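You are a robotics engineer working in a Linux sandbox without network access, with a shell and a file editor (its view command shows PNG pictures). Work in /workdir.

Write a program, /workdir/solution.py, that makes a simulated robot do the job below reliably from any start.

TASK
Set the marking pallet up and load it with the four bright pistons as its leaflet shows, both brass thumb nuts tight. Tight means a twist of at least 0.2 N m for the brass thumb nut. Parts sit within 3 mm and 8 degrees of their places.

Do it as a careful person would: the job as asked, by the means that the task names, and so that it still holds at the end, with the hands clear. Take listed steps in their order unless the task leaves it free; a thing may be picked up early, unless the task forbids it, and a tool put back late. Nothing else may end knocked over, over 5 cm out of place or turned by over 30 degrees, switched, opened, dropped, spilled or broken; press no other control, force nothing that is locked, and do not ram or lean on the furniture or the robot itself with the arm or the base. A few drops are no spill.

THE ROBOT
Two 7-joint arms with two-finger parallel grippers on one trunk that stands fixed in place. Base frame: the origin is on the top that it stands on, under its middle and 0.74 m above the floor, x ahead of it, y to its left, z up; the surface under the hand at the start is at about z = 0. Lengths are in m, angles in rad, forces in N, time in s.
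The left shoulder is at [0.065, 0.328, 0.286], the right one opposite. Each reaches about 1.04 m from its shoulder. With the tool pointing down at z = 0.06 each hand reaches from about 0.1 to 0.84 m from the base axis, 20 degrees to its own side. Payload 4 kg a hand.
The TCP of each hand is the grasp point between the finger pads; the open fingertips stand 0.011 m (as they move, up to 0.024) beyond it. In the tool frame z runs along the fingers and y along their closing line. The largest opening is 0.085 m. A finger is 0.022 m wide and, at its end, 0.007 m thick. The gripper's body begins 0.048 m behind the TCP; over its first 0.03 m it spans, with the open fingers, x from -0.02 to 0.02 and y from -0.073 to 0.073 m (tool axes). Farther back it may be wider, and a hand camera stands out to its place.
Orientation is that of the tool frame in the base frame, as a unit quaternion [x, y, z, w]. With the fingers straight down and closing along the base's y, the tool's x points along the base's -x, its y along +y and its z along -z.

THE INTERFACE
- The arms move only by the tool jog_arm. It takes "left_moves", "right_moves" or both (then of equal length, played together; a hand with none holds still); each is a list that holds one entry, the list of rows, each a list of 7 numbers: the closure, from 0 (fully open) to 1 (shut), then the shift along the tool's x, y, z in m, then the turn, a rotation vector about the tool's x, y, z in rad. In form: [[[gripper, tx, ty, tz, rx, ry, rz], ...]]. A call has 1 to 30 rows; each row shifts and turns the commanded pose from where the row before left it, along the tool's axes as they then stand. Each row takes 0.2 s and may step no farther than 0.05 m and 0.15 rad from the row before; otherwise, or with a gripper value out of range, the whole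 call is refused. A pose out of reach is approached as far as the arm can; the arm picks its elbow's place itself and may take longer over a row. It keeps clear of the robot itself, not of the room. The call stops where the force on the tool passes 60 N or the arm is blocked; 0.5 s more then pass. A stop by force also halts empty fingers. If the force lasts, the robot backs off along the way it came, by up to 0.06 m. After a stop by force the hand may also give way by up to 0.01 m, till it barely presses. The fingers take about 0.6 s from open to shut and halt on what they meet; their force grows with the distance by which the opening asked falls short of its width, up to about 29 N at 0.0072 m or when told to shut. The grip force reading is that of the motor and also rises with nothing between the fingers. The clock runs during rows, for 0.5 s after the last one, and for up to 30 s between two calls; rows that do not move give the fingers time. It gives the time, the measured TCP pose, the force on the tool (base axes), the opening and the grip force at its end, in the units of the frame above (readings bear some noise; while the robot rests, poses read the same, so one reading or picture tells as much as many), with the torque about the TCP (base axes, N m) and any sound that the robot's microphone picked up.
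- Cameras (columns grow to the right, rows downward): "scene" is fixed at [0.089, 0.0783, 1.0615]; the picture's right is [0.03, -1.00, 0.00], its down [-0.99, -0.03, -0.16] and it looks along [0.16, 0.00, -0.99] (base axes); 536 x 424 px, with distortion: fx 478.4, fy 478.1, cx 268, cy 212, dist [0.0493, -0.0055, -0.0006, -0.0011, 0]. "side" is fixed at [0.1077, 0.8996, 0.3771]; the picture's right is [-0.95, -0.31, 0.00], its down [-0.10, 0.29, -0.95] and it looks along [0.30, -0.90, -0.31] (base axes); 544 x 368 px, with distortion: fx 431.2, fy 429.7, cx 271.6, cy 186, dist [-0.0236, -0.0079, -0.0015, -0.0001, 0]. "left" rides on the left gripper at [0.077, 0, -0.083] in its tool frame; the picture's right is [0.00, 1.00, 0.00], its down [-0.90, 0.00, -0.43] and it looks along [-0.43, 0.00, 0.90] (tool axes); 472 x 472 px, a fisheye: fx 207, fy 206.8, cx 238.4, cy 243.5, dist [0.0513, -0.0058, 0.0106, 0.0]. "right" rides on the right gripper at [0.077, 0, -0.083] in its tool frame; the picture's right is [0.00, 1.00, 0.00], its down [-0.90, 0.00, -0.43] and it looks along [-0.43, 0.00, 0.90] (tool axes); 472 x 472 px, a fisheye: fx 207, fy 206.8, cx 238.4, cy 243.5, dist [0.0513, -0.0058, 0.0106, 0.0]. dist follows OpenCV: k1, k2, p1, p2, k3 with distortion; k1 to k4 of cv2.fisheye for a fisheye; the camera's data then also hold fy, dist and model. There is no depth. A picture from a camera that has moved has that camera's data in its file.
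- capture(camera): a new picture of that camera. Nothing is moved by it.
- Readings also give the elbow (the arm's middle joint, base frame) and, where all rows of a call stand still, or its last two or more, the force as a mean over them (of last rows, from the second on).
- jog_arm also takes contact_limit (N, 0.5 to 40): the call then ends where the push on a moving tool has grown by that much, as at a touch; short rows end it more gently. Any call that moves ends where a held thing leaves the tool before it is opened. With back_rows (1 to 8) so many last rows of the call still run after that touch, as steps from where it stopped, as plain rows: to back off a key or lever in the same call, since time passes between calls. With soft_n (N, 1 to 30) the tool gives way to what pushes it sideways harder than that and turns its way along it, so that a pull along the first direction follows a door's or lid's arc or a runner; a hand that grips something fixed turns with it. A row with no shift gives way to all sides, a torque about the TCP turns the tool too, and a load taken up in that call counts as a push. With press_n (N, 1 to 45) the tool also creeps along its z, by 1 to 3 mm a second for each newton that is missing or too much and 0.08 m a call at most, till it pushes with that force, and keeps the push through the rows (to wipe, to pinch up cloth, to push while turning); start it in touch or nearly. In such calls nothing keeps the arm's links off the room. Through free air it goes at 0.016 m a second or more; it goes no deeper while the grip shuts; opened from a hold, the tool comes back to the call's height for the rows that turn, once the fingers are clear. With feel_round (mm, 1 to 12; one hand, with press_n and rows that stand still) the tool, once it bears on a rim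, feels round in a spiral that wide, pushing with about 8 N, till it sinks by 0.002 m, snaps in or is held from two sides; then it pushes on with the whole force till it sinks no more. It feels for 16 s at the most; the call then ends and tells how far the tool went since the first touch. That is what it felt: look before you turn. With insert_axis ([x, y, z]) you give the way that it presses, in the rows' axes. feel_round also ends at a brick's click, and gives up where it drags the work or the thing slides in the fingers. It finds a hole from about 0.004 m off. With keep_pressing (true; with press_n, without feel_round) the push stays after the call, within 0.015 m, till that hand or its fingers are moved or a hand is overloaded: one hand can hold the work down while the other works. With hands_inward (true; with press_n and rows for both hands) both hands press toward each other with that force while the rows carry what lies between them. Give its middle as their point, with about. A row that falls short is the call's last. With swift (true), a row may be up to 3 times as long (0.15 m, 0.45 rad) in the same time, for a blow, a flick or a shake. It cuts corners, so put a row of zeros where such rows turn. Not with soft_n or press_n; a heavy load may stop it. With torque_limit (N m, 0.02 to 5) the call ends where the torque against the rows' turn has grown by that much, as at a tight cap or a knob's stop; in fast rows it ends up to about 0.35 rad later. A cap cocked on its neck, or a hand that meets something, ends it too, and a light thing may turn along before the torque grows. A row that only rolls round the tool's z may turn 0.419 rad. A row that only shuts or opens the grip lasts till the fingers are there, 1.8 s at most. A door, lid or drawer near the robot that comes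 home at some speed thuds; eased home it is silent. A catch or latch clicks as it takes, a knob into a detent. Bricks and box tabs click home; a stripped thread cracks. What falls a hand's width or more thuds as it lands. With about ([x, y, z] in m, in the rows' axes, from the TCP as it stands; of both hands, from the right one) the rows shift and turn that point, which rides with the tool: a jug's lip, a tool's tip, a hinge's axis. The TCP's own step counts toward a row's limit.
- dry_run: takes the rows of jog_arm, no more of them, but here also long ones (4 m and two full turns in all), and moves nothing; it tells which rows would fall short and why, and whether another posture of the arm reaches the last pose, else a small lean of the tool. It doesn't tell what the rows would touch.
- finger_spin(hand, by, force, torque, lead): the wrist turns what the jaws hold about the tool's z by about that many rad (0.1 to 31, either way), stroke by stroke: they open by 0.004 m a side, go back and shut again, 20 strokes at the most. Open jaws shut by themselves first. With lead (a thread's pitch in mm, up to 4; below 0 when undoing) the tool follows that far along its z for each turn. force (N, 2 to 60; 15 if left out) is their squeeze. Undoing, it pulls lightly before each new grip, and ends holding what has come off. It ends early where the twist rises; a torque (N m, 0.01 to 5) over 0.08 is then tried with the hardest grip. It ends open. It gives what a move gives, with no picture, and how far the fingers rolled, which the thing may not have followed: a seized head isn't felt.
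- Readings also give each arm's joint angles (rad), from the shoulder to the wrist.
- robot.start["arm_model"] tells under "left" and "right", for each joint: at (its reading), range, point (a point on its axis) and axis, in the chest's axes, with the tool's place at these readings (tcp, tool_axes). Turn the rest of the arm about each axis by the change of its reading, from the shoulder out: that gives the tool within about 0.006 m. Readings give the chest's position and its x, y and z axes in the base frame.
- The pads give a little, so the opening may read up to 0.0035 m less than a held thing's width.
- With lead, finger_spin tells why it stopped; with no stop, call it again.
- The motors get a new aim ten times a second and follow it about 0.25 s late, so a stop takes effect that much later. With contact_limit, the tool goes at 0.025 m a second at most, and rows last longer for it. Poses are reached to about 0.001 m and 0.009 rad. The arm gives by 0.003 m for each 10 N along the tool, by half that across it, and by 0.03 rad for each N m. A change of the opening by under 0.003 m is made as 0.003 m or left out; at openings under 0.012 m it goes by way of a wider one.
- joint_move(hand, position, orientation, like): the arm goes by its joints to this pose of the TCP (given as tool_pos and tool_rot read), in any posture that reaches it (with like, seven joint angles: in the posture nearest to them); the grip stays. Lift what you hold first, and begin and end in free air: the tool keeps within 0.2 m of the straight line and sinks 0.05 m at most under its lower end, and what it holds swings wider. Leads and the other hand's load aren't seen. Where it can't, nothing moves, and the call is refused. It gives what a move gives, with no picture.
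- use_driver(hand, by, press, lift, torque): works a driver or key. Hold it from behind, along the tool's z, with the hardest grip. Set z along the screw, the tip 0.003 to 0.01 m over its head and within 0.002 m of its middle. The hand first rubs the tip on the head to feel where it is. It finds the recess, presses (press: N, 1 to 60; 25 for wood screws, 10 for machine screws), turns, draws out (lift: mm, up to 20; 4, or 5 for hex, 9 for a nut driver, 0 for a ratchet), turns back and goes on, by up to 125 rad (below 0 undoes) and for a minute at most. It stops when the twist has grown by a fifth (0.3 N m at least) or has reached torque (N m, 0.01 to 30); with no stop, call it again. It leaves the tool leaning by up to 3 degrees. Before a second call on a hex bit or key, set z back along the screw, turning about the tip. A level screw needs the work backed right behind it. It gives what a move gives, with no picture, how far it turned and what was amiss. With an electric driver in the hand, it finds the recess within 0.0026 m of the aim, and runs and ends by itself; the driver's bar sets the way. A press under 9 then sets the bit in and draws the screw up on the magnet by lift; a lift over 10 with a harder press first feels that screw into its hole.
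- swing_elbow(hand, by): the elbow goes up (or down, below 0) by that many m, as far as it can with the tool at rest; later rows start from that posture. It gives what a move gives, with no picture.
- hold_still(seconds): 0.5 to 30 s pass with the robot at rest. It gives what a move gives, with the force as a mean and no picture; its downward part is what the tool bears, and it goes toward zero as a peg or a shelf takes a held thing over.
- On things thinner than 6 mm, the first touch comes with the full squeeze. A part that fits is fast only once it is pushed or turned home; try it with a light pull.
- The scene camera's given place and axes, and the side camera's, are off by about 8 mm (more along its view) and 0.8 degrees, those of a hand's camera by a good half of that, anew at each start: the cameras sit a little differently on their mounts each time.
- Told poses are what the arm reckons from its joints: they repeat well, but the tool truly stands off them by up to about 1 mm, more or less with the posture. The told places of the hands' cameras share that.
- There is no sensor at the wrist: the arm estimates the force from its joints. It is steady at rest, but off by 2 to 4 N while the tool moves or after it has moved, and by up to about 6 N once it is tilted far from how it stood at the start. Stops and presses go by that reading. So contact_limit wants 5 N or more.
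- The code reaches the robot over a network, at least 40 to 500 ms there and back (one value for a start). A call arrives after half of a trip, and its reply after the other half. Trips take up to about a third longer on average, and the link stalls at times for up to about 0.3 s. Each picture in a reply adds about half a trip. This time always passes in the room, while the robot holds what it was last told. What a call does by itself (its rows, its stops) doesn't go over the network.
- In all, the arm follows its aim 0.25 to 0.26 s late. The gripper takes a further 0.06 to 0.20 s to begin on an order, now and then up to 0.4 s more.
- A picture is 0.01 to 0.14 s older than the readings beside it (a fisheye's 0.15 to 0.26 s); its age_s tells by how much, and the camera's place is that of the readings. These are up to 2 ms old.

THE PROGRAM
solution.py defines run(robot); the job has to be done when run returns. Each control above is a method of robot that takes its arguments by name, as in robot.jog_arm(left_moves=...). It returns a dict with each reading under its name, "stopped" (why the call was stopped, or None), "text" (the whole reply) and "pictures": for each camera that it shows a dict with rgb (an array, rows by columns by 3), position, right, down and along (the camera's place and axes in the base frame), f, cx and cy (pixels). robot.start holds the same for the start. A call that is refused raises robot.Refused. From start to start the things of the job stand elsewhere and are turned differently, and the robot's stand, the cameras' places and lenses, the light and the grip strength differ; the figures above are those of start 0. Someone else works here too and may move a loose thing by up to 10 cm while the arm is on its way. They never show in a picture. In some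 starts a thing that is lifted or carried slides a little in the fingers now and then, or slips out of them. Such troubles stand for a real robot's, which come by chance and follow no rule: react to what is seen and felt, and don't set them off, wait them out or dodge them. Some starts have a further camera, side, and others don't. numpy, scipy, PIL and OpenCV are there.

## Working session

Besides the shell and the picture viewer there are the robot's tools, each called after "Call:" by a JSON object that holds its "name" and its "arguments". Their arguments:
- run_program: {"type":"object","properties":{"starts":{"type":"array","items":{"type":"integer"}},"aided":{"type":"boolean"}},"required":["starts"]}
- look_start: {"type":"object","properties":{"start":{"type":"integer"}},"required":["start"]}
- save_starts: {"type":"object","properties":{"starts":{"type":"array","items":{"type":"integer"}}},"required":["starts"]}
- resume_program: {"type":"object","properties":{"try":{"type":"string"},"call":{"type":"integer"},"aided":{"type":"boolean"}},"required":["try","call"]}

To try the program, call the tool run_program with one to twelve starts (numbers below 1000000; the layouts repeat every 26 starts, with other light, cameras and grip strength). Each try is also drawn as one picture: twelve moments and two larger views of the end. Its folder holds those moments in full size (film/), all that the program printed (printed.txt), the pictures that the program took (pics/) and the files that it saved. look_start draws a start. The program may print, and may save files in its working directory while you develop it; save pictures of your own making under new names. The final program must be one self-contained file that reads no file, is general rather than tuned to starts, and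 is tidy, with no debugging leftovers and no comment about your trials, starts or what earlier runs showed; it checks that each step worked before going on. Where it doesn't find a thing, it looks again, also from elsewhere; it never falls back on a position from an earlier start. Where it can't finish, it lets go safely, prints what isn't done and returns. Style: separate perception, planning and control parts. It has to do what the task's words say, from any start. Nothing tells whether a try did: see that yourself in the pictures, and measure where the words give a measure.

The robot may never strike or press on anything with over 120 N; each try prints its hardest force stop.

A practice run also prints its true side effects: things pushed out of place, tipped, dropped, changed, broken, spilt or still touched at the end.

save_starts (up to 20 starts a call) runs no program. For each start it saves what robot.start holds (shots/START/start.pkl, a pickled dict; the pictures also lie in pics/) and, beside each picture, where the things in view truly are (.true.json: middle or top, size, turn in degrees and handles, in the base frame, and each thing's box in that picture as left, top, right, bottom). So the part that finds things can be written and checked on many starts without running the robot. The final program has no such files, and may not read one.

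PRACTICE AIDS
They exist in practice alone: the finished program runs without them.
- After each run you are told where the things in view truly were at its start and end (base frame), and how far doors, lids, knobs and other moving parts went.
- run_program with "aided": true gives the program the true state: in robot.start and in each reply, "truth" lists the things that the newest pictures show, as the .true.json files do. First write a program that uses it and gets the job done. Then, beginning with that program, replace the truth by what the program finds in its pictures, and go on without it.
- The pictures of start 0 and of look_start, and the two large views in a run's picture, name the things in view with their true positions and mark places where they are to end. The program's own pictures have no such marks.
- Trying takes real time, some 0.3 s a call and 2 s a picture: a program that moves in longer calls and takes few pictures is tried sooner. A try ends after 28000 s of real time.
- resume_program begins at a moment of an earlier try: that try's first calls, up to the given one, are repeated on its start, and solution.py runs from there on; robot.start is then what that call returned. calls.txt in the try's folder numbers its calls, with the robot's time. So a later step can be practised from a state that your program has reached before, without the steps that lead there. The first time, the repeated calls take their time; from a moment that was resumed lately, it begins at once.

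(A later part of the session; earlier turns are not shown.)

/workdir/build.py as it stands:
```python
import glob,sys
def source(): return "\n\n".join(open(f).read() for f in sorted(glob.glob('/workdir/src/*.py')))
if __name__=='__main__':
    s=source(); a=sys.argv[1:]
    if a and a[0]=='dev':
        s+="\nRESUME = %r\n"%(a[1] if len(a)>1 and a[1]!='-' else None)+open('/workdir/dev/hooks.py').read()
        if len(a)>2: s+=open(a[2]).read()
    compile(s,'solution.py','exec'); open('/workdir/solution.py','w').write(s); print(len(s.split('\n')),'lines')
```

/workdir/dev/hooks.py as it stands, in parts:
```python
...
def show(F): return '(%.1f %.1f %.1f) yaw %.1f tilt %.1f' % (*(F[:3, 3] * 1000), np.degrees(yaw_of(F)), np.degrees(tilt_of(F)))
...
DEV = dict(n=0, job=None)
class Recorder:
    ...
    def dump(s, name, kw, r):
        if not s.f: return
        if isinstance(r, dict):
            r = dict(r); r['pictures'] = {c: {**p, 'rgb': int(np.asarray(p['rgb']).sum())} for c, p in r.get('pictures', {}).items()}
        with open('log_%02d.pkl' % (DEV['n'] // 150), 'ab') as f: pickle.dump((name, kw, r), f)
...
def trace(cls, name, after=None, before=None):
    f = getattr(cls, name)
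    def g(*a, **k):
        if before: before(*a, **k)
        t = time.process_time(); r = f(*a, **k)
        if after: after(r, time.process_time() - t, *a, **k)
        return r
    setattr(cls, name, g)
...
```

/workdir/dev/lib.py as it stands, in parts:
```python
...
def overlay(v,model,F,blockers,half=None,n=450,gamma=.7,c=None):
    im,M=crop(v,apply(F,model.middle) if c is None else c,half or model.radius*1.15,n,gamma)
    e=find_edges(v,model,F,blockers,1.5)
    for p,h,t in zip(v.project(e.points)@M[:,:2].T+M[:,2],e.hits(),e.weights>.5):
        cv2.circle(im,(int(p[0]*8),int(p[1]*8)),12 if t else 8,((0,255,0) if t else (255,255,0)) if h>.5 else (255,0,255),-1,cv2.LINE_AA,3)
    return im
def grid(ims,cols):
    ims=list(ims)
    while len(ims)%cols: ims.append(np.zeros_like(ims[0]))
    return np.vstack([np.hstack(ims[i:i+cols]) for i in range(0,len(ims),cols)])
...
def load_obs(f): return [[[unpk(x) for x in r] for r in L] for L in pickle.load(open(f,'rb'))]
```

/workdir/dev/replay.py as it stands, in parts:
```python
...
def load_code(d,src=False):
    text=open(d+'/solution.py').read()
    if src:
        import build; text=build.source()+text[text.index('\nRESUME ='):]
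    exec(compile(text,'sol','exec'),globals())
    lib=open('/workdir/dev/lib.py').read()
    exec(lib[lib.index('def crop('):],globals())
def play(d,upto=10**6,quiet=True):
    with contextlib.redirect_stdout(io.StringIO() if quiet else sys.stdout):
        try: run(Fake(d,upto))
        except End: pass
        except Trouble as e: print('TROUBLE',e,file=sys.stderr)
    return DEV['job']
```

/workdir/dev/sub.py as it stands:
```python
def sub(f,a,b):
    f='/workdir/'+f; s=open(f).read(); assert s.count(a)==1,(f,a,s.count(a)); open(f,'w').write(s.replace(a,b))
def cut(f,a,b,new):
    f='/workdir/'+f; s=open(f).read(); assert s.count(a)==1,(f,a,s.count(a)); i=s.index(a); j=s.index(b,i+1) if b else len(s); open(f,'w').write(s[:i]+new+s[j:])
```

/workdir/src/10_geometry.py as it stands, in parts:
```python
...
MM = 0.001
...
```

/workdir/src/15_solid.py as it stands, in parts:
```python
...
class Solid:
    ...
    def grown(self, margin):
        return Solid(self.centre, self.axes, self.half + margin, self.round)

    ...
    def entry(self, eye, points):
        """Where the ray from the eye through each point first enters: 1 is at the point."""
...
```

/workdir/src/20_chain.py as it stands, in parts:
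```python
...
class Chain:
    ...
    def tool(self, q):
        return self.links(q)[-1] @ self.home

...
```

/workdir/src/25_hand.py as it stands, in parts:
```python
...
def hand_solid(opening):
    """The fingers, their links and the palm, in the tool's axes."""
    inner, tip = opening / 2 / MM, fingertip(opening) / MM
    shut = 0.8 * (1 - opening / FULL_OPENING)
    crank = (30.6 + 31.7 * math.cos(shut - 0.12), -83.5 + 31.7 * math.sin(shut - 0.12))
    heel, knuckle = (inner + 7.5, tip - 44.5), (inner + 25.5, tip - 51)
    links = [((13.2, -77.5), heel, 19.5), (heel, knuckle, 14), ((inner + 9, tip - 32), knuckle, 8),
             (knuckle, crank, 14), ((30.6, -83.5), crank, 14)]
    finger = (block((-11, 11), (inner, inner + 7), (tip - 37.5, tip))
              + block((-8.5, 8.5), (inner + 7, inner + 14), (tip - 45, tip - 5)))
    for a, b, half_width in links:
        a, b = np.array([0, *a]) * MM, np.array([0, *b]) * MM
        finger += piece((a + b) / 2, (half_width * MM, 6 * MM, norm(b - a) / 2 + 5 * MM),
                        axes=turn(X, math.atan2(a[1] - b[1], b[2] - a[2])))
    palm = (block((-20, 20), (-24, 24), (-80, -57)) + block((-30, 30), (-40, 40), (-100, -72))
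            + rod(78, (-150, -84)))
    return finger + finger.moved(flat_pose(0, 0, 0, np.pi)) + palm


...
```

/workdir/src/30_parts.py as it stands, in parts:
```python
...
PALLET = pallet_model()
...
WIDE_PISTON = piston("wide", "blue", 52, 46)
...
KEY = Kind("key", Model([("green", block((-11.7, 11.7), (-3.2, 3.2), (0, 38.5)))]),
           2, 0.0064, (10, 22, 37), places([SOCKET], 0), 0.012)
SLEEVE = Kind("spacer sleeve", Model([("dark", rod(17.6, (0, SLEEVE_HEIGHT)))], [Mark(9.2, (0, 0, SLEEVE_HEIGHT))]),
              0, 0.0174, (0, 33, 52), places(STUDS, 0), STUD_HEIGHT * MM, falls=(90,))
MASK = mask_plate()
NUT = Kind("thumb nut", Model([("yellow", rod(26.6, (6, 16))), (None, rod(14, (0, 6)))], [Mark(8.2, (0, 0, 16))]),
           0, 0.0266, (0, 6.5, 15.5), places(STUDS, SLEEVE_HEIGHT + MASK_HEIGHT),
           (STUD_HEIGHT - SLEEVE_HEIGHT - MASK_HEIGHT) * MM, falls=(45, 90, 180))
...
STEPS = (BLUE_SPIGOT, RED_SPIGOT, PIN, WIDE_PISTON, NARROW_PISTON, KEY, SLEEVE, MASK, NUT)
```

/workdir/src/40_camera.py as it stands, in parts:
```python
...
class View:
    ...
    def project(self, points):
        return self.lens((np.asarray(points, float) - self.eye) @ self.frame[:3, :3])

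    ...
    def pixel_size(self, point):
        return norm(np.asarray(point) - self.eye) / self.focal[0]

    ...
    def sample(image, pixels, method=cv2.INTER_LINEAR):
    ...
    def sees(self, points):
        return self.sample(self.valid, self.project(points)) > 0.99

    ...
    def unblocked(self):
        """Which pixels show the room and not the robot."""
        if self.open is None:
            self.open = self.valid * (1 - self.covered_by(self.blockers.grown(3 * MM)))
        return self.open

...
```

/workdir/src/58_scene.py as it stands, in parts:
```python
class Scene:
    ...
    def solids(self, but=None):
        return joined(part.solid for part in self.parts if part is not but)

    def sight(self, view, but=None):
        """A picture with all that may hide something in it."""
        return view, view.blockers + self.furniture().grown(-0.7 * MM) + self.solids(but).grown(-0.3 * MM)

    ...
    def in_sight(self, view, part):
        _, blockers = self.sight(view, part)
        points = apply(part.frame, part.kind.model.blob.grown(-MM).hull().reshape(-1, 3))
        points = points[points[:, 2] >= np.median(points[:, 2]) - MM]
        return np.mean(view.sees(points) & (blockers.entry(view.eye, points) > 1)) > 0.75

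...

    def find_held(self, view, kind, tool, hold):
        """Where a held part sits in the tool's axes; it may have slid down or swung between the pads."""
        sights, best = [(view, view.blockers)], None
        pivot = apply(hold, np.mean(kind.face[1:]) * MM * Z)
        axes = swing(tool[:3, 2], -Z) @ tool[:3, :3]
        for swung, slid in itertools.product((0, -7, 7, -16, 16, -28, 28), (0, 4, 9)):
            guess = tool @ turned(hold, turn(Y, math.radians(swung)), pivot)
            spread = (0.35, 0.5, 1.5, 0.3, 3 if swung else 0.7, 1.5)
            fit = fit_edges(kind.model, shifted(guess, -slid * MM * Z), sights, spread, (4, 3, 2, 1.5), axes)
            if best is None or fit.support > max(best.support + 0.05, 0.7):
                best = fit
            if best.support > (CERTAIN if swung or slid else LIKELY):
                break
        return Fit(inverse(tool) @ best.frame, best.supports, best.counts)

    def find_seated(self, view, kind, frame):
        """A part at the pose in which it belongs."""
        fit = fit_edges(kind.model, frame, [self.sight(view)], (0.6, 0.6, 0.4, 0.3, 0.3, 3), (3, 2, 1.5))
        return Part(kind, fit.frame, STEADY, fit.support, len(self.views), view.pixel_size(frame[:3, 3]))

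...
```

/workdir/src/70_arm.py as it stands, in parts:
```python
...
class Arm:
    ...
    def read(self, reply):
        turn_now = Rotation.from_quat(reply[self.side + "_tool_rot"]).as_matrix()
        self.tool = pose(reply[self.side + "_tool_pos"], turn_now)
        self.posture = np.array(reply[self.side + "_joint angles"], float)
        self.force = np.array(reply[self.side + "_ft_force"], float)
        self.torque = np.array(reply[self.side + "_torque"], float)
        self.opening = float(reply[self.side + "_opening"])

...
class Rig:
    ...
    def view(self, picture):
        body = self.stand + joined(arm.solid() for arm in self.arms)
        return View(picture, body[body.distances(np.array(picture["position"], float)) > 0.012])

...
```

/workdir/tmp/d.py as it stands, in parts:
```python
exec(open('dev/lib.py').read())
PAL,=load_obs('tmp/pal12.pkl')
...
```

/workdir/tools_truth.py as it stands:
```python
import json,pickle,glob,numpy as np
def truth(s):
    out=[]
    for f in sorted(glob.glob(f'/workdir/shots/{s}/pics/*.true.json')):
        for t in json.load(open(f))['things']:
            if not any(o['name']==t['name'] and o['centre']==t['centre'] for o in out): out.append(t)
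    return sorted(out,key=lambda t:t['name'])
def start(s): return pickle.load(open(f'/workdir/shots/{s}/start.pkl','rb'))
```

```bash
cd /workdir && cat > tmp/r.py <<'EOF'
exec(open('dev/replay.py').read())
d='runs/015_start17'; load_code(d,True)
VS=[]
trace(Rig,'look',lambda r,t,*a: VS.append(r))
j=play(d,upto=214,quiet=True)
ims=[]
for v in (VS[-5],VS[-6],VS[-1]):
    rows,cols=np.mgrid[0:472,0:472]
    rays=v.rays(np.stack([cols,rows],-1))
    im=cv2.resize((255*(v.rgb/255)**.55).astype(np.uint8)[...,::-1],None,fx=2,fy=2,interpolation=cv2.INTER_CUBIC)
    for b,c in ((v.blockers,(0,255,0)),(v.blockers.grown(.003),(0,0,255))):
        m=np.concatenate([(b.entry(v.eye,v.eye+r)<2) for r in np.array_split(rays,8)]).astype(np.uint8)
        cs,_=cv2.findContours(cv2.resize(m,None,fx=2,fy=2,interpolation=0),cv2.RETR_LIST,cv2.CHAIN_APPROX_NONE); cv2.drawContours(im,cs,-1,c,1)
    ims.append(im[470:,150:800])
cv2.imwrite('tmp/v.png',np.hstack(ims))
EOF
python3 tmp/r.py | tail -32 | cut -c1-160
```

```text
(no output)
```

View /workdir/tmp/v.png

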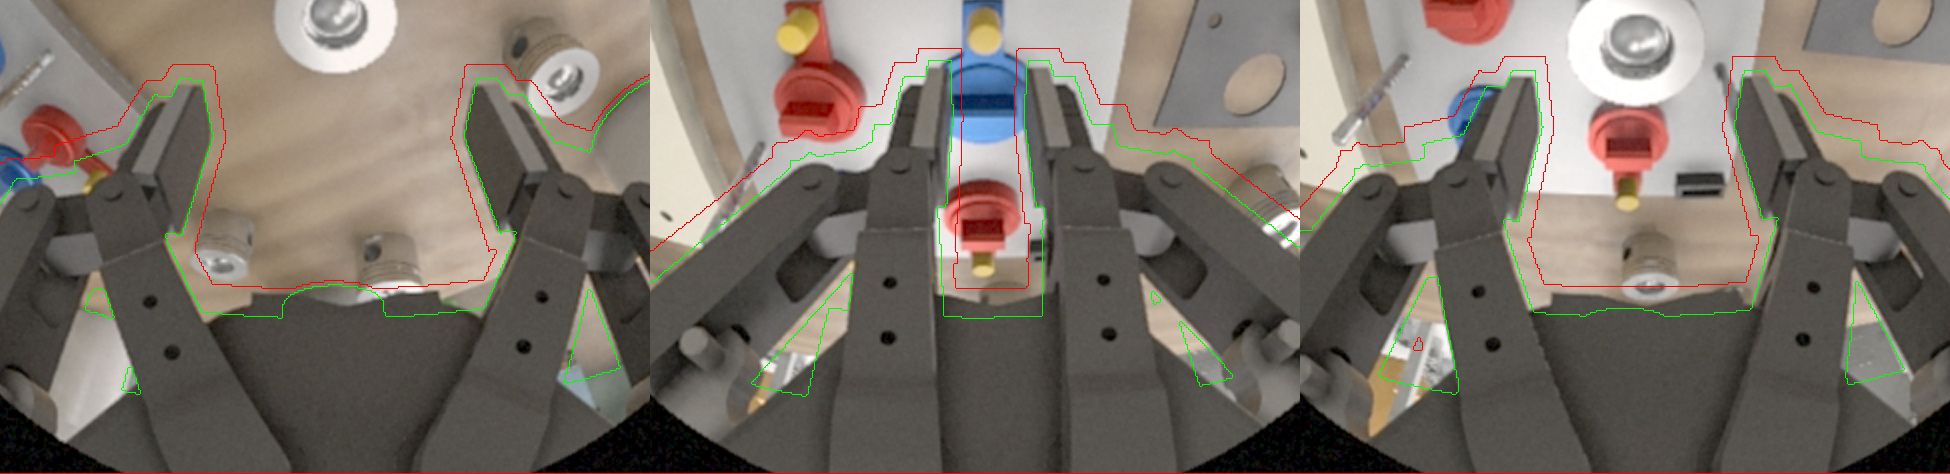

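```bash
cd /workdir && sed -i 's/block((-20, 20), (-24, 24), (-80, -57))/block((-20, 20), (-24, 24), (-80, -53.5))/' src/25_hand.py && cat > tmp/e.py <<'EOF'
exec(open('dev/sub.py').read())
sub('src/58_scene.py','''        return np.mean(view.sees(points) & (blockers.entry(view.eye, points) > 1)) > 0.75''','''        clear = view.sample(view.unblocked(), view.project(points)) > 0.99
        return np.mean(clear & (blockers.entry(view.eye, points) > 1)) > 0.75''')
EOF
python3 tmp/e.py && python3 build.py dev /workdir/runs/015_start17/state_195.pkl
```

```text
2256 lines
```

Call:
{"name": "resume_program", "arguments": {"try": "015_start17", "call": 195}}

```text
start 17: the program ran to its end; ended at 640 s after 189 calls; force stops 0; side effects: none; picture: runs/016_start17/film.png
truly, at the start (base frame, m): marking pallet middle [0.352, 0.058, 0.045], turned -88.0 degrees; blue spigot middle [0.256, 0.426, 0.016], turned 111.0 degrees; index pin middle [0.179, 0.119, 0.016], turned 155.0 degrees; wide bright piston middle [0.292, -0.191, 0.023], turned -122.0 degrees; red spigot middle [0.255, 0.249, 0.031], turned 0.0 degrees; index pin middle [0.424, 0.428, 0.016], turned -127.0 degrees; narrow bright piston middle [0.168, -0.009, 0.02], turned -28.0 degrees; red spigot middle [0.113, 0.117, 0.018], turned -16.0 degrees; index pin middle [0.162, 0.198, 0.016], turned 119.0 degrees; narrow bright piston middle [0.191, -0.27, 0.02], turned -58.0 degrees; blue spigot middle [0.325, 0.251, 0.027], turned 0.0 degrees; index pin middle [0.493, -0.031, 0.016], turned 171.0 degrees; wide bright piston middle [0.071, -0.099, 0.023], turned 90.0 degrees; spacer sleeve middle [0.438, 0.37, 0.046], turned -90.0 degrees; spacer sleeve middle [0.438,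 0.322, 0.046], turned -90.0 degrees; mask plate middle [0.426, -0.19, 0.013], turned -93.0 degrees
truly, at the end (base frame, m): marking pallet middle [0.352, 0.058, 0.045], turned -88.0 degrees; blue spigot middle [0.299, 0.096, 0.025], turned -88.0 degrees; index pin middle [0.272, 0.014, 0.024], turned 52.0 degrees; wide bright piston middle [0.394, 0.019, 0.047], turned -85.0 degrees; red spigot middle [0.405, 0.1, 0.029], turned 93.0 degrees; index pin middle [0.436, 0.021, 0.024], turned 145.0 degrees; narrow bright piston middle [0.314, 0.016, 0.051], turned -88.0 degrees; red spigot middle [0.3, 0.016, 0.029], turned -87.0 degrees; index pin middle [0.269, 0.095, 0.024], turned 43.0 degrees; narrow bright piston middle [0.39, 0.099, 0.051], turned -87.0 degrees; blue spigot middle [0.406, 0.02, 0.025], turned 93.0 degrees; index pin middle [0.432, 0.101, 0.024], turned -110.0 degrees; wide bright piston middle [0.311, 0.096, 0.047], turned 93.0 degrees; spacer sleeve middle [0.349, 0.146, 0.044], turned -156.0 degrees; spacer sleeve middle [0.356, -0.03, 0.044], turned -132.0 degrees; mask plate middle [0.426, -0.19, 0.013], turned -93.0 degrees
#367 l jog_a {'contact_limit': 9} [349.2 145.5  73.5] e[ 0.2  0.1 -0.8] F[-0.5  1.2  2.1] op 43.3 t 616 
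  #368 capture
     + spacer sleeve (399.8 120.0 5.3) yaw 82.7 tilt 87.0 sc 0.71 gr 0.96 L
     focus spacer sleeve (348.6 145.1 17.4) yaw -57.3 tilt 0.3 sc 0.64 gr 0.65 S d [-0.1 -0.3 -0. ] r [0. 0. 0.]
  #369 l jog_a  [349.3 145.5  73.7] e[ 0.3  0.1 -0.6] F[-0.6  1.1  2.2] op 17.8 t 619 
  #370 l jog_a  [348.9 145.3 176.9] e[-0.1 -0.1 -0.1] F[ 0.1  1.1 -1.1] op 17.8 t 621 
== PUT (349.1 142.1 18.0) yaw -57.8 tilt 0.0 cost 0.0
  #371 l joint  [348.8 142.6 175.8] e F[0.2 1.6 0. ] op 17.8 t 622 
  #372 l jog_a  [348.9 142.6 176. ] e[-0.2  0.4 -0.1] F[0.2 1.6 0. ] op 17.8 t 622 
  #373 capture
     held sup 0.74 n 80 shift [-0.3  0.4  0.3] rot [-0.4  0.6  0.1]
     pallet sup 0.81 n 187 d [-0.2  0.   0.1] r [0. 0. 0.]
  #374 l jog_a  [349.  142.6 176. ] e[ 0.1 -0.3 -0.1] F[ 0.   1.4 -0.1] op 17.8 t 623 
  #375 l jog_a  [348.1 142.8 153.6] e[-0.8 -0.1  0.2] F[-0.8  0.3  0.6] op 17.8 t 624 
  #376 capture
     held sup 0.68 n 80 shift [-0.4 -0.1  0.3] rot [-0.1  0.3  0. ]
     pallet sup 0.82 n 171 d [0.6 0.  0.2] r [-0.  0. -0.]
  #377 l jog_a  [349.  142.9 148.7] e[-0.  -0.3  0. ] F[-1.4  0.4  1.1] op 17.8 t 626 
  #378 l jog_a {'contact_limit': 8.0} [349.1 143.  145.4] e[ 0.1 -0.2 72.7] F[-1.  -0.1  1.5] op 17.8 t 627 stopped in row 5: TOUCH
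  #379 l jog_a {'press_n': 10, 'feel_round': 3.0} [348.9 145.6  73.2] e[ -0.1   2.4 -72.2] F[-0.5  0.4  3.9] op 17.8 t 635 went: [-0.0003, 0.0029, -0.072] | stopped in row 2: it sank and bears again, or is held from two sides; the commanded pose is now the measured one
  #380 l jog_a {'contact_limit': 8.0} [349.1 145.7  73.2] e[0.2 0.1 0.5] F[-0.2  0.3  3.5] op 17.8 t 636 
  #381 l jog_a  [349.  145.8  72.1] e[ 0.1  0.2 -0.6] F[-0.7  0.4  3.1] op 26.6 t 636 
  #382 l jog_a  [349.7 145.9 122.8] e[0.8 0.3 0.1] F[-1.6 -0.2 -1.4] op 26.6 t 638 
  #383 capture
     seated spacer sleeve (349.8 144.4 17.7) yaw -57.8 tilt 0.2 sc 0.64 gr 0.98 S vs release d [-1.7  1.9 -0.3] r [-0.1  0.2  0.1] vs goal d [-2.4  0.8 -0.3] r [-0.1  0.1 -0. ]
     pallet sup 0.76 n 142 d [1.2 0.4 0. ] r [-0.  0.  0.]
  #384 l jog_a  [349.4 145.6 176.3] e[0.5 0.  0.2] F[-0.5  0.8 -1.1] op 26.6 t 640 
== STATE 384 spacer sleeve
found no way to grip the spacer sleeve
== STATE 384 spacer sleeve
found no way to grip the spacer sleeve
== STATE 384 spacer sleeve
found no way to grip the spacer sleeve
not done: spacer sleeve
real 255 s cpu 24 s calls 384
```

```bash
cd /workdir && grep -v "capture$" runs/016_start17/printed.txt | cut -c1-220 | sed -n '28,215p' | grep -v "l joint\|jog_a  \[" 
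```

```text
== PICK wide piston (71.2 -98.9 -0.0) yaw -87.9 tilt 0.0 sc 0.90 gr 2.19 S left cost 1.4 pitch 8 goal 1.4s
     focus wide piston (71.5 -98.6 -0.0) yaw -89.7 tilt 0.0 sc 0.86 gr 0.84 S d [-0.3  0.4 -0. ] r [-0.   0.  -1.8]
  #220 l jog_a {'contact_limit': 9} [ 73.4 -99.   49.4] e[ 0.2 -0.   0.2] F[-1.  -0.2  1. ] op 78.4 t 378 
     focus wide piston (71.4 -98.4 -0.0) yaw -89.8 tilt 0.0 sc 0.93 gr 0.56 S d [-0.2 -0.1 -0. ] r [ 0.  -0.  -0.1]
== PUT (310.3 96.0 24.0) yaw -87.8 tilt 0.0 cost 0.3
     held sup 0.80 n 234 shift [-0.4 -0.1 -0.5] rot [ 0.3 -0.6  0. ]
     pallet sup 0.92 n 234 d [0.1 0.2 0.1] r [-0.  -0.1  0.1]
     held sup 0.82 n 234 shift [ 0.1 -0.   0.1] rot [-0.   0.1  0. ]
     pallet sup 0.90 n 181 d [0.2 0.3 0.3] r [-0.1 -0.   0.1]
  #231 l jog_a {'contact_limit': 8.0} [313.5  95.6  73.3] e[0.7 0.3 2.3] F[-0.5  0.5  6.9] op 51.4 t 393 
     seated wide piston (311.0 96.2 24.2) yaw -87.7 tilt 0.6 sc 0.61 gr 0.92 S vs release d [-0.3  0.4  0.2] r [-0.5  0.2  0. ] vs goal d [-0.3  0.4  0.2] r [-0.5  0.2  0. ]
     pallet sup 0.89 n 234 d [-0.2  0.  -0.1] r [-0.  -0.1  0. ]
== STATE 235 narrow piston
== PICK narrow piston (168.4 -9.6 -0.0) yaw -27.1 tilt 0.0 sc 0.99 gr 0.64 S left cost 0.2 pitch 0 goal 0.4s
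     focus narrow piston (168.3 -9.6 -0.0) yaw -27.0 tilt 0.0 sc 1.00 gr 0.84 S d [-0.1 -0.1  0. ] r [-0.   0.   0.1]
  #240 l jog_a {'contact_limit': 9} [168.5  -9.5  43.2] e[ 0.2  0.1 -0.4] F[-0.5 -0.2  1.7] op 69.9 t 408 
     focus narrow piston (168.4 -9.2 -0.0) yaw -28.0 tilt 0.0 sc 0.96 gr 0.55 S d [-0.1  0.4 -0. ] r [ 0.  0. -1.]
== PUT (313.8 16.0 31.0) yaw -87.7 tilt 0.0 cost 0.1
     held sup 0.81 n 210 shift [ 0.4  0.6 -0.7] rot [-0.  -1.5 -0. ]
     pallet sup 0.87 n 253 d [-0.4  0.2  0.4] r [ 0.1 -0.   0. ]
     held sup 0.74 n 209 shift [0.1 0.  0.1] rot [0.1 0.1 0. ]
     pallet sup 0.81 n 212 d [-0.4  0.3  0.2] r [ 0.1 -0.  -0. ]
  #251 l jog_a {'contact_limit': 8.0} [314.5  15.7  74.2] e[ 0.1 -0.   2.6] F[-2.7  1.4  7.9] op 44.0 t 425 
     seated narrow piston (314.5 16.1 31.3) yaw -87.8 tilt 0.6 sc 0.69 gr 0.91 S vs release d [0.3 0.5 0.3] r [ 0.6 -0.1 -0. ] vs goal d [0.3 0.5 0.3] r [ 0.6 -0.1 -0. ]
     pallet sup 0.86 n 228 d [ 0.  -0.1  0.1] r [ 0.1 -0.   0. ]
== STATE 255 narrow piston
== PICK narrow piston (190.8 -269.8 0.0) yaw -55.9 tilt 0.0 sc 0.86 gr 1.97 S left cost 0.5 pitch 8 goal 0.2s
     focus narrow piston (191.8 -269.6 0.0) yaw -60.3 tilt 0.0 sc 0.98 gr 0.85 S d [ 0.4  1.  -0. ] r [-0.   0.  -4.4]
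  #260 l jog_a {'contact_limit': 9} [ 193.6 -268.    43.5] e[0.2 0.5 0. ] F[0.  0.3 2.5] op 70.3 t 448 
     focus narrow piston (191.5 -269.6 0.0) yaw -58.8 tilt 0.0 sc 0.99 gr 0.56 S d [-0.1 -0.3 -0. ] r [-0.   0.   1.5]
== PUT (390.8 99.5 31.0) yaw -87.7 tilt 0.0 cost 0.3
     held sup 0.79 n 204 shift [-0.2 -0.2 -0.5] rot [-0.1 -0.7 -0. ]
     pallet sup 0.80 n 197 d [ 0.5 -1.7  0.4] r [ 0. -0.  0.]
     held sup 0.68 n 203 shift [-0.2 -0.4 -0.2] rot [-0.1  0.   0. ]
     pallet sup 0.75 n 156 d [-0.1 -1.2  0.5] r [ 0. -0. -0.]
  #271 l jog_a {'contact_limit': 8.0} [392.3  99.   74.9] e[0.9 0.4 3.1] F[1.  1.9 7.7] op 44.0 t 464 
     seated narrow piston (389.3 98.9 31.2) yaw -87.7 tilt 0.7 sc 0.66 gr 0.89 S vs release d [0.1 0.8 0.2] r [-0.7 -0.1  0. ] vs goal d [-0.1 -0.8  0.2] r [0.7 0.1 0. ]
     pallet sup 0.77 n 174 d [ 0.3 -0.1  0.1] r [ 0.1 -0.1 -0. ]
== STATE 275 key
== PICK key (460.3 243.1 20.0) yaw 89.1 tilt 0.0 sc 0.88 gr 0.87 S left cost 0.2 pitch 0 goal 0.3s
     focus key (460.4 242.1 20.0) yaw 89.7 tilt 0.0 sc 0.81 gr 0.94 S d [-1.  -0.1  0. ] r [-0.  -0.   0.6]
  #280 l jog_a {'contact_limit': 9} [460.9 242.   66.4] e[ 0.5 -0.1  0.5] F[-0.5  0.1  2.7] op 32.6 t 479 
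     focus key (460.4 241.6 20.0) yaw 89.4 tilt 0.0 sc 0.72 gr 0.64 S d [-0.4 -0.   0. ] r [-0.  -0.  -0.3]
== PUT (269.5 -32.0 18.0) yaw 92.3 tilt 0.0 cost 0.3
     held sup 0.69 n 60 shift [-0.1  0.1  0. ] rot [ 0.1 -0.   0.2]
     pallet sup 0.94 n 233 d [-0.2  2.3  0. ] r [ 0.  0. -0.]
     held sup 0.86 n 68 shift [ 0.2  0.1 -0.4] rot [0.1 0.1 0.3]
     pallet sup 0.95 n 135 d [-0.4  0.2  0.4] r [-0.  -0.  -0.1]
  #291 l jog_a {'contact_limit': 8.0} [272.  -31.5  75.9] e[ 0.4 -0.4 13.9] F[-0.7  0.5  2.2] op 5.9 t 493 stopped in row 5: TOUCH
  #292 l jog_a {'press_n': 10, 'feel_round': 3.0} [271.7 -32.5  64. ] e[  0.1  -1.4 -11.9] F[-0.9  0.3  2.3] op 5.9 t 497 went: [-0.0003, -0.0007, -0.0119] | stopped in row 2: it sank and bears again, or is held from two
  #293 l jog_a {'contact_limit': 8.0} [271.9 -32.7  63.9] e[ 0.2 -0.2  1.9] F[-1.3  1.1  6. ] op 5.9 t 498 
     seated key (272.2 -31.6 18.1) yaw 92.3 tilt 0.2 sc 0.75 gr 0.93 S vs release d [-0.1 -0.3  0.1] r [-0.2 -0.   0.1] vs goal d [0.1 0.3 0.1] r [0.2 0.  0.1]
     pallet sup 0.94 n 177 d [ 0.1 -0.1  0. ] r [ 0.1 -0.1  0. ]
== STATE 297 spacer sleeve
== PICK spacer sleeve (437.5 370.8 20.0) yaw 0.5 tilt 0.0 sc 0.90 gr 0.87 S left cost 0.3 pitch 0 goal 0.4s
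     focus spacer sleeve (438.6 369.8 20.0) yaw -0.0 tilt 0.0 sc 0.94 gr 0.95 S d [ 1. -1.  0.] r [ 0.   0.  -0.5]
  #302 l jog_a {'contact_limit': 9} [438.5 370.1  76.6] e[-0.1  0.3 -0.3] F[-1.6  0.2  2.1] op 42.9 t 512 
     focus spacer sleeve (438.6 370.0 20.0) yaw -0.6 tilt 0.0 sc 0.92 gr 0.65 S d [-0.   0.2  0. ] r [-0.  -0.  -0.6]
== PUT (348.9 145.7 18.0) yaw -57.7 tilt 0.0 cost 0.2
     held sup 0.70 n 97 shift [-0.1  0.5  1.7] rot [ 0.3  0.1 -0. ]
     pallet sup 0.82 n 194 d [ 2.5 -0.  -0.1] r [ 0.  0. -0.]
     held sup 0.72 n 86 shift [-0.3 -0.3 -0. ] rot [ 0.1  0.1 -0. ]
     pallet sup 0.81 n 179 d [ 0.6 -0.4  0.1] r [ 0.   0.  -0.1]
  #313 l jog_a {'contact_limit': 8.0} [348.1 143.  146.2] e[-0.  -0.2 71.9] F[-0.4  0.5  1.1] op 18.1 t 524 stopped in row 6: TOUCH
  #314 l jog_a {'press_n': 10, 'feel_round': 3.0} [348.6 145.7  74.5] e[  0.5   2.5 -71.7] F[-0.1 -0.5  0.6] op 18.1 t 539 went: [0.0, 0.0012, -0.0003] | stopped in row 2: it sank and bears again, or is held from two sid
  #315 l jog_a {'contact_limit': 8.0} [348.8 145.8  74.5] e[0.2 0.1 0.2] F[-0.6 -1.   0.5] op 18.1 t 540 
     seated spacer sleeve (349.6 145.4 17.5) yaw -58.0 tilt 0.3 sc 0.61 gr 0.98 S vs release d [-1.7  2.  -0.5] r [-0.3 -0.1  0.2] vs goal d [-2.5  0.8 -0.5] r [-0.2 -0.2 -0. ]
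     pallet sup 0.80 n 181 d [ 1.2  0.3 -0.2] r [ 0. -0.  0.]
== STATE 319 spacer sleeve
== PICK spacer sleeve (438.5 321.8 20.0) yaw -1.3 tilt 0.0 sc 0.89 gr 0.98 S left cost 0.3 pitch 0 goal 0.1s
     + spacer sleeve (483.5 -57.5 27.9) yaw -91.7 tilt 90.5 sc 0.50 gr 2.30 L
     focus spacer sleeve (438.6 321.8 20.0) yaw -1.5 tilt 0.0 sc 0.98 gr 0.96 S d [ 0.1 -0.   0. ] r [-0.  -0.  -0.2]
  #324 l jog_a {'contact_limit': 9} [438.9 321.5  76.8] e[ 0.3 -0.3 -0.1] F[-1.4 -0.3  1.8] op 43.3 t 553 
     focus spacer sleeve (438.6 321.9 20.0) yaw -1.5 tilt 0.0 sc 0.91 gr 0.65 S d [-0.  0.  0.] r [ 0.  0. -0.]
== PUT (355.9 -33.6 18.0) yaw -42.8 tilt 0.0 cost 0.3
     held sup 0.46 n 89 shift [-0.2  0.5  1.2] rot [ 0.1 -0.1 -0. ]
     pallet sup 0.94 n 229 d [-3.3  0.1 -0.1] r [ 0.1 -0.   0.1]
     held sup 0.63 n 85 shift [-0.  -0.4  0.3] rot [-0.1  0.4  0. ]
     pallet sup 0.96 n 218 d [-0.  -0.2  0.6] r [ 0.1 -0.  -0.1]
  #335 l jog_a {'contact_limit': 8.0} [355.6 -30.6  93.1] e[-0.2 -0.2 18.8] F[-0.3 -0.1  2.3] op 18.1 t 571 
  #336 l jog_a {'contact_limit': 8.0} [356.  -31.   75.7] e[ 0.2 -0.6  1.4] F[-0.1 -0.4  1.9] op 18.1 t 573 
     seated spacer sleeve (355.9 -30.2 17.8) yaw -42.9 tilt 0.3 sc 0.84 gr 0.99 S vs release d [-0.   0.1 -0.2] r [-0.2 -0.2  0. ] vs goal d [-0.1  0.  -0.2] r [-0.  -0.3  0. ]
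     pallet sup 0.97 n 195 d [-0.1  0.1 -0.2] r [ 0.1 -0.1 -0. ]
== STATE 340 spacer sleeve
== PICK spacer sleeve (349.6 145.4 17.5) yaw -58.0 tilt 0.3 sc 0.61 gr 0.98 S left cost 0.1 pitch 0 goal 0.0s
     focus spacer sleeve (349.1 146.1 17.5) yaw -57.2 tilt 0.3 sc 0.74 gr 0.96 S d [-0.9 -0.1  0. ] r [0.  0.  0.7]
  #345 l jog_a {'contact_limit': 9} [349.4 146.9  73.9] e[ 0.1  0.6 -0.6] F[-1.7  0.5  2.3] op 36.6 t 585 
     focus spacer sleeve (349.1 146.1 17.5) yaw -56.4 tilt 0.3 sc 0.65 gr 0.66 S d [-0.  0.  0.] r [ 0.  -0.   0.8]
== PUT (348.9 145.6 18.0) yaw -57.7 tilt 0.0 cost 0.0
     held sup 0.66 n 83 shift [-0.5  0.6 -0.7] rot [-0.1 -0.4 -0. ]
     pallet sup 0.80 n 194 d [3.  0.1 0. ] r [-0. -0. -0.]
     held sup 0.64 n 84 shift [-0.3 -0.2  0.6] rot [-0.1  0.4  0. ]
     pallet sup 0.80 n 183 d [ 0.3 -0.1  0.3] r [ 0.  0. -0.]
  #356 l jog_a {'contact_limit': 8.0} [348.7 143.4 145.9] e[ 0.3 -0.1 73.6] F[-0.5  0.8  1.4] op 18.1 t 595 stopped in row 4: TOUCH
  #357 l jog_a {'press_n': 10, 'feel_round': 3.0} [348.  146.   73.5] e[ -0.4   2.5 -72.4] F[-1.2  0.8  2. ] op 18.1 t 603 went: [-0.0008, 0.003, -0.0722] | stopped in row 2: it sank and bears again, or is held from two 
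  #358 l jog_a {'contact_limit': 8.0} [348.1 146.1  73.5] e[0.1 0.1 1.2] F[-1.5  1.1  4. ] op 18.1 t 604 
     seated spacer sleeve (348.8 144.8 17.4) yaw -57.5 tilt 0.3 sc 0.63 gr 0.98 S vs release d [-2.1  0.9 -0.6] r [-0.3 -0.2  0.2] vs goal d [-2.2 -0.3 -0.6] r [-0.1 -0.3 -0. ]
     pallet sup 0.81 n 169 d [ 0.9 -0.2 -0. ] r [-0.1 -0.  -0. ]
```

View /workdir/runs/016_start17/film.png

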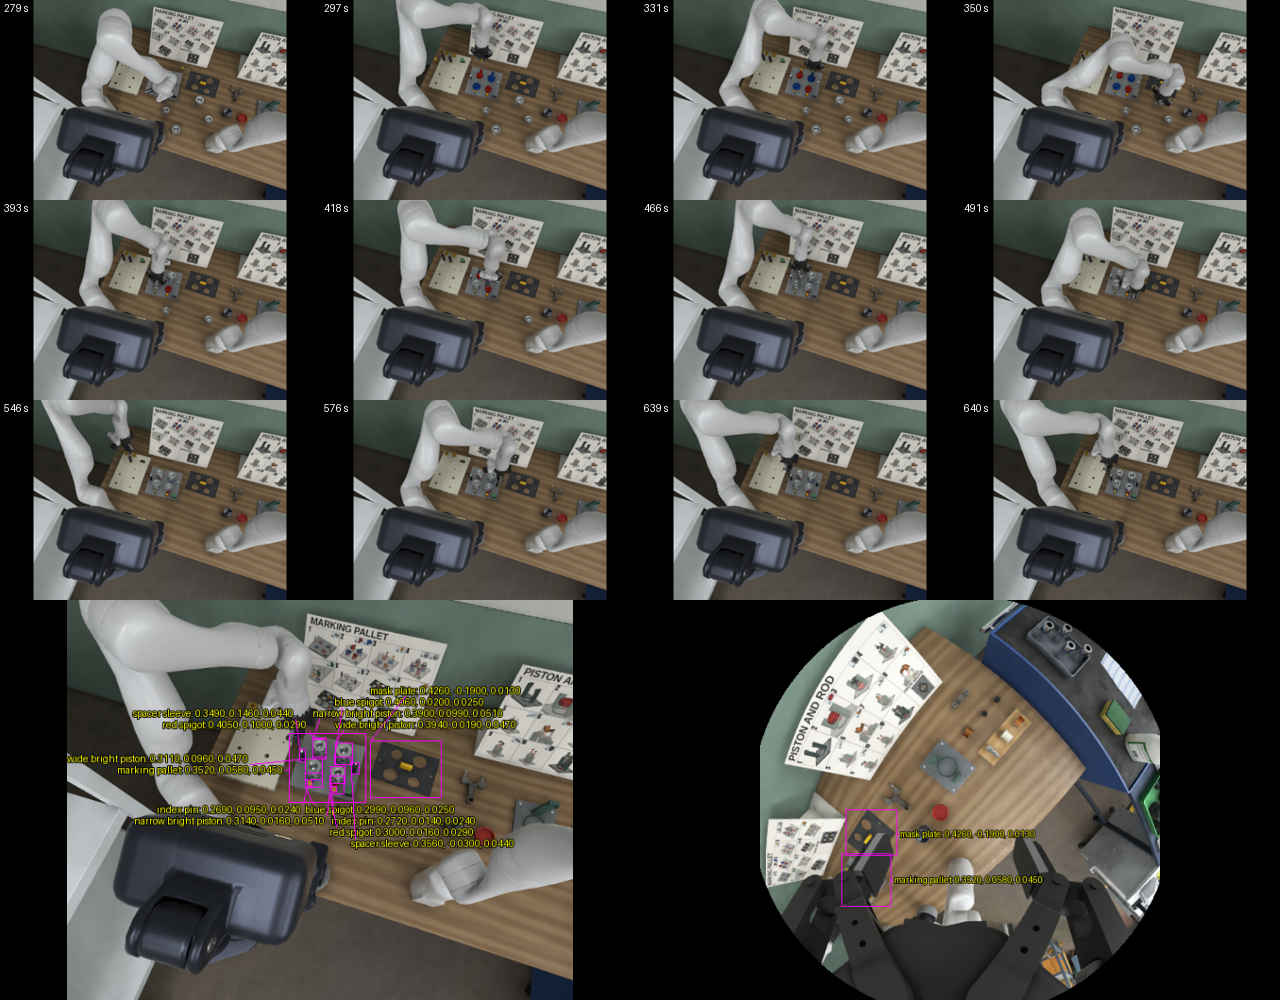

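```bash
cd /workdir && cat > tmp/r.py <<'EOF'
exec(open('dev/replay.py').read())
d='runs/016_start17'; load_code(d,False)
VS={}
def keep(sc,v):
    if 'P0' not in DEV: DEV['P0']=sc.pallet
    VS[DEV['n']]=(v,v.blockers+sc.solids().grown(.5*MM),sc.pallet)
trace(Scene,'follow_pallet',None,keep)
j=play(d,upto=340,quiet=True)
print(VS.keys()); P=DEV['P0']; print(show(P))
ims=[]
for n in (266,308,311):
    v,b,_=VS[n]
    im=overlay(v,PALLET,P,b,half=.16,n=640,gamma=.8); ims.append(im)
cv2.imwrite('tmp/v.png',np.hstack(ims))
pickle.dump([(n,{k:(x.astype(np.uint8) if k=='rgb' else x) for k,x in vars(v).items() if k not in('layers','open','blockers')},vars(b)) for n,(v,b,_) in VS.items()],open('tmp/pal16.pkl','wb'))
EOF
python3 tmp/r.py | tail -32 | cut -c1-260
```

```text
dict_keys([206, 209, 214, 226, 229, 234, 246, 249, 254, 266, 269, 274, 286, 289, 296, 308, 311, 318, 330, 333, 339])
(352.2 57.6 18.0) yaw -87.7 tilt 0.0
```

View /workdir/tmp/v.png

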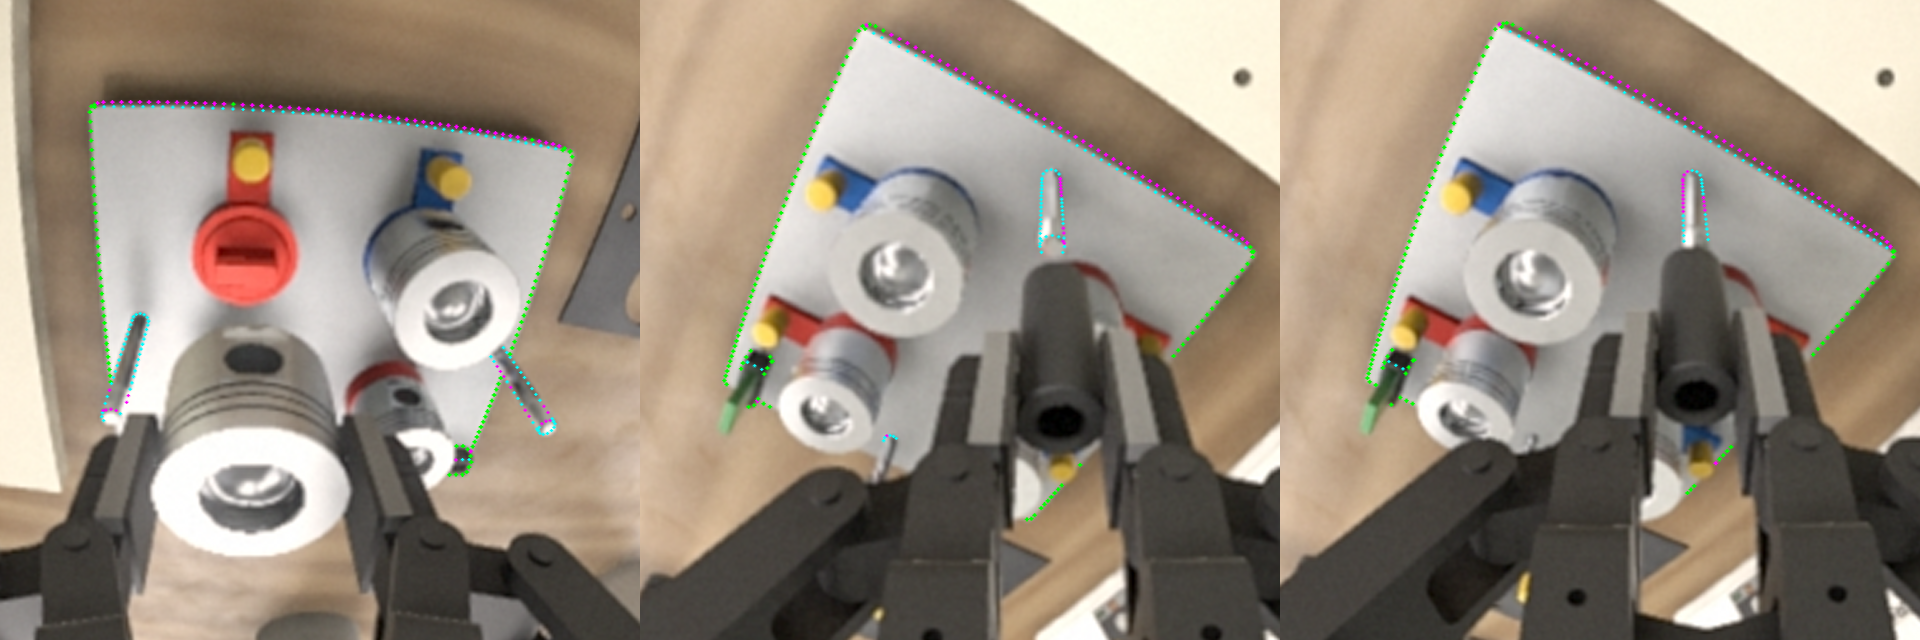

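```bash
cd /workdir && python3 -c "
from tools_truth import *
seen=set()
for t in truth(17):
    if t['name'] not in seen: seen.add(t['name']); print(t)
"; cat > tmp/r.py <<'EOF'
exec(open('dev/replay.py').read())
d='runs/016_start17'; load_code(d,False)
OB=[]
def pk(v): return ('V',{k:(x.astype(np.uint8) if k=='rgb' else x) for k,x in vars(v).items() if k not in('layers','open','blockers')})
def up(r,t,sc,v,focus=None):
    for p in sc.parts:
        if p.goal is None and (p is focus or (v.pixel_size(p.middle)<.0013 and sc.in_sight(v,p))):
            OB.append([('D',(DEV['n'],'loose',STEPS.index(p.kind),p.frame)),pk(v),('S',vars(sc.sight(v,p)[1]))])
trace(Scene,'update',up)
trace(Scene,'find_held',lambda r,t,sc,v,k,tool,hold: OB.append([('D',(DEV['n'],'held',STEPS.index(k),tool@r.frame)),pk(v),('S',vars(v.blockers))]))
trace(Scene,'find_seated',lambda r,t,sc,v,k,F: OB.append([('D',(DEV['n'],'seated',STEPS.index(k),r.frame)),pk(v),('S',vars(sc.sight(v)[1]))]))
j=play(d,upto=384,quiet=True)
pickle.dump([OB],open('tmp/obs16.pkl','wb'))
for o in OB: print(o[0][1][:3],show(o[0][1][3]))
EOF
python3 tmp/r.py | cut -c1-100 | column -c 200
```

```text
{'name': 'blue spigot', 'centre': [0.256, 0.426, 0.016], 'size': [0.053, 0.078, 0.034], 'yaw': 111.0, 'tilt': 26, 'foot_top_z': [-0.016, 0.048], 'box': [188, 86, 223, 133]}
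{'name': 'index pin', 'centre': [0.179, 0.119, 0.016], 'size': [0.014, 0.014, 0.032], 'yaw': 155.0, 'tilt': 0, 'foot_top_z': [0.0, 0.032], 'box': [51, 87, 72, 105]}
{'name': 'marking pallet', 'centre': [0.352, 0.058, 0.045], 'size': [0.212, 0.2, 0.09], 'yaw': -88.0, 'tilt': 0, 'foot_top_z': [0.0, 0.09], 'box': [3, 116, 113, 229]}
{'name': 'mask plate', 'centre': [0.426, -0.19, 0.013], 'size': [0.204, 0.144, 0.025], 'yaw': -93.0, 'tilt': 0, 'foot_top_z': [0.0, 0.025], 'box': [-15, 182, 41, 241]}
{'name': 'narrow bright piston', 'centre': [0.168, -0.009, 0.02], 'size': [0.044, 0.044, 0.039], 'yaw': -28.0, 'tilt': 0, 'foot_top_z': [0.0, 0.039], 'box': [2, 84, 43, 130]}
{'name': 'red spigot', 'centre': [0.255, 0.249, 0.031], 'size': [0.045, 0.074, 0.041], 'yaw': 0.0, 'tilt': 0, 'foot_top_z': [0.01, 0.051], 'box': [92, 102, 135, 136]}
{'name': 'spacer sleeve', 'centre': [0.438, 0.37, 0.046], 'size': [0.018, 0.017, 0.053], 'yaw': -90.0, 'tilt': 0, 'foot_top_z': [0.02, 0.073], 'box': [170, 207, 187, 226]}
{'name': 'wide bright piston', 'centre': [0.292, -0.191, 0.023], 'size': [0.052, 0.052, 0.046], 'yaw': -122.0, 'tilt': 0, 'foot_top_z': [0.0, 0.046], 'box': [-11, 158, 6, 184]}bash: column: command not found
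```

```bash
cd /workdir && ls -la tmp/obs16.pkl; python3 tmp/r.py > tmp/o.txt; wc -l tmp/o.txt; cat > tmp/t.py <<'EOF'
exec(open('dev/lib.py').read())
OB=load_obs('tmp/obs16.pkl')[0]
ims=[]
for kind,cnt in ((WIDE_PISTON,6),(KEY,6),(SLEEVE,6),(NUT,3),(MASK,3)):
    L=[o for o in OB if STEPS[o[0][2]] is kind]
    L.sort(key=lambda o:o[1].pixel_size(o[0][3][:3,3]))
    by={}
    for o in L: by.setdefault(o[0][1],[]).append(o)
    pick=[x for t in itertools.zip_longest(*by.values()) for x in t if x][:cnt]
    for (n,how,k,F),v,b in pick:
        im=overlay(v,kind.model,F,b,n=320,gamma=.7); cv2.putText(im,f'{n} {how}',(3,14),0,.5,(255,255,255),1); ims.append(im)
cv2.imwrite('tmp/v.png',grid(ims,6))
EOF
python3 tmp/t.py
```

```text
-rw-r--r-- 1 agent agent 82262410 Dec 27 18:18 tmp/obs16.pkl
62 tmp/o.txt
```

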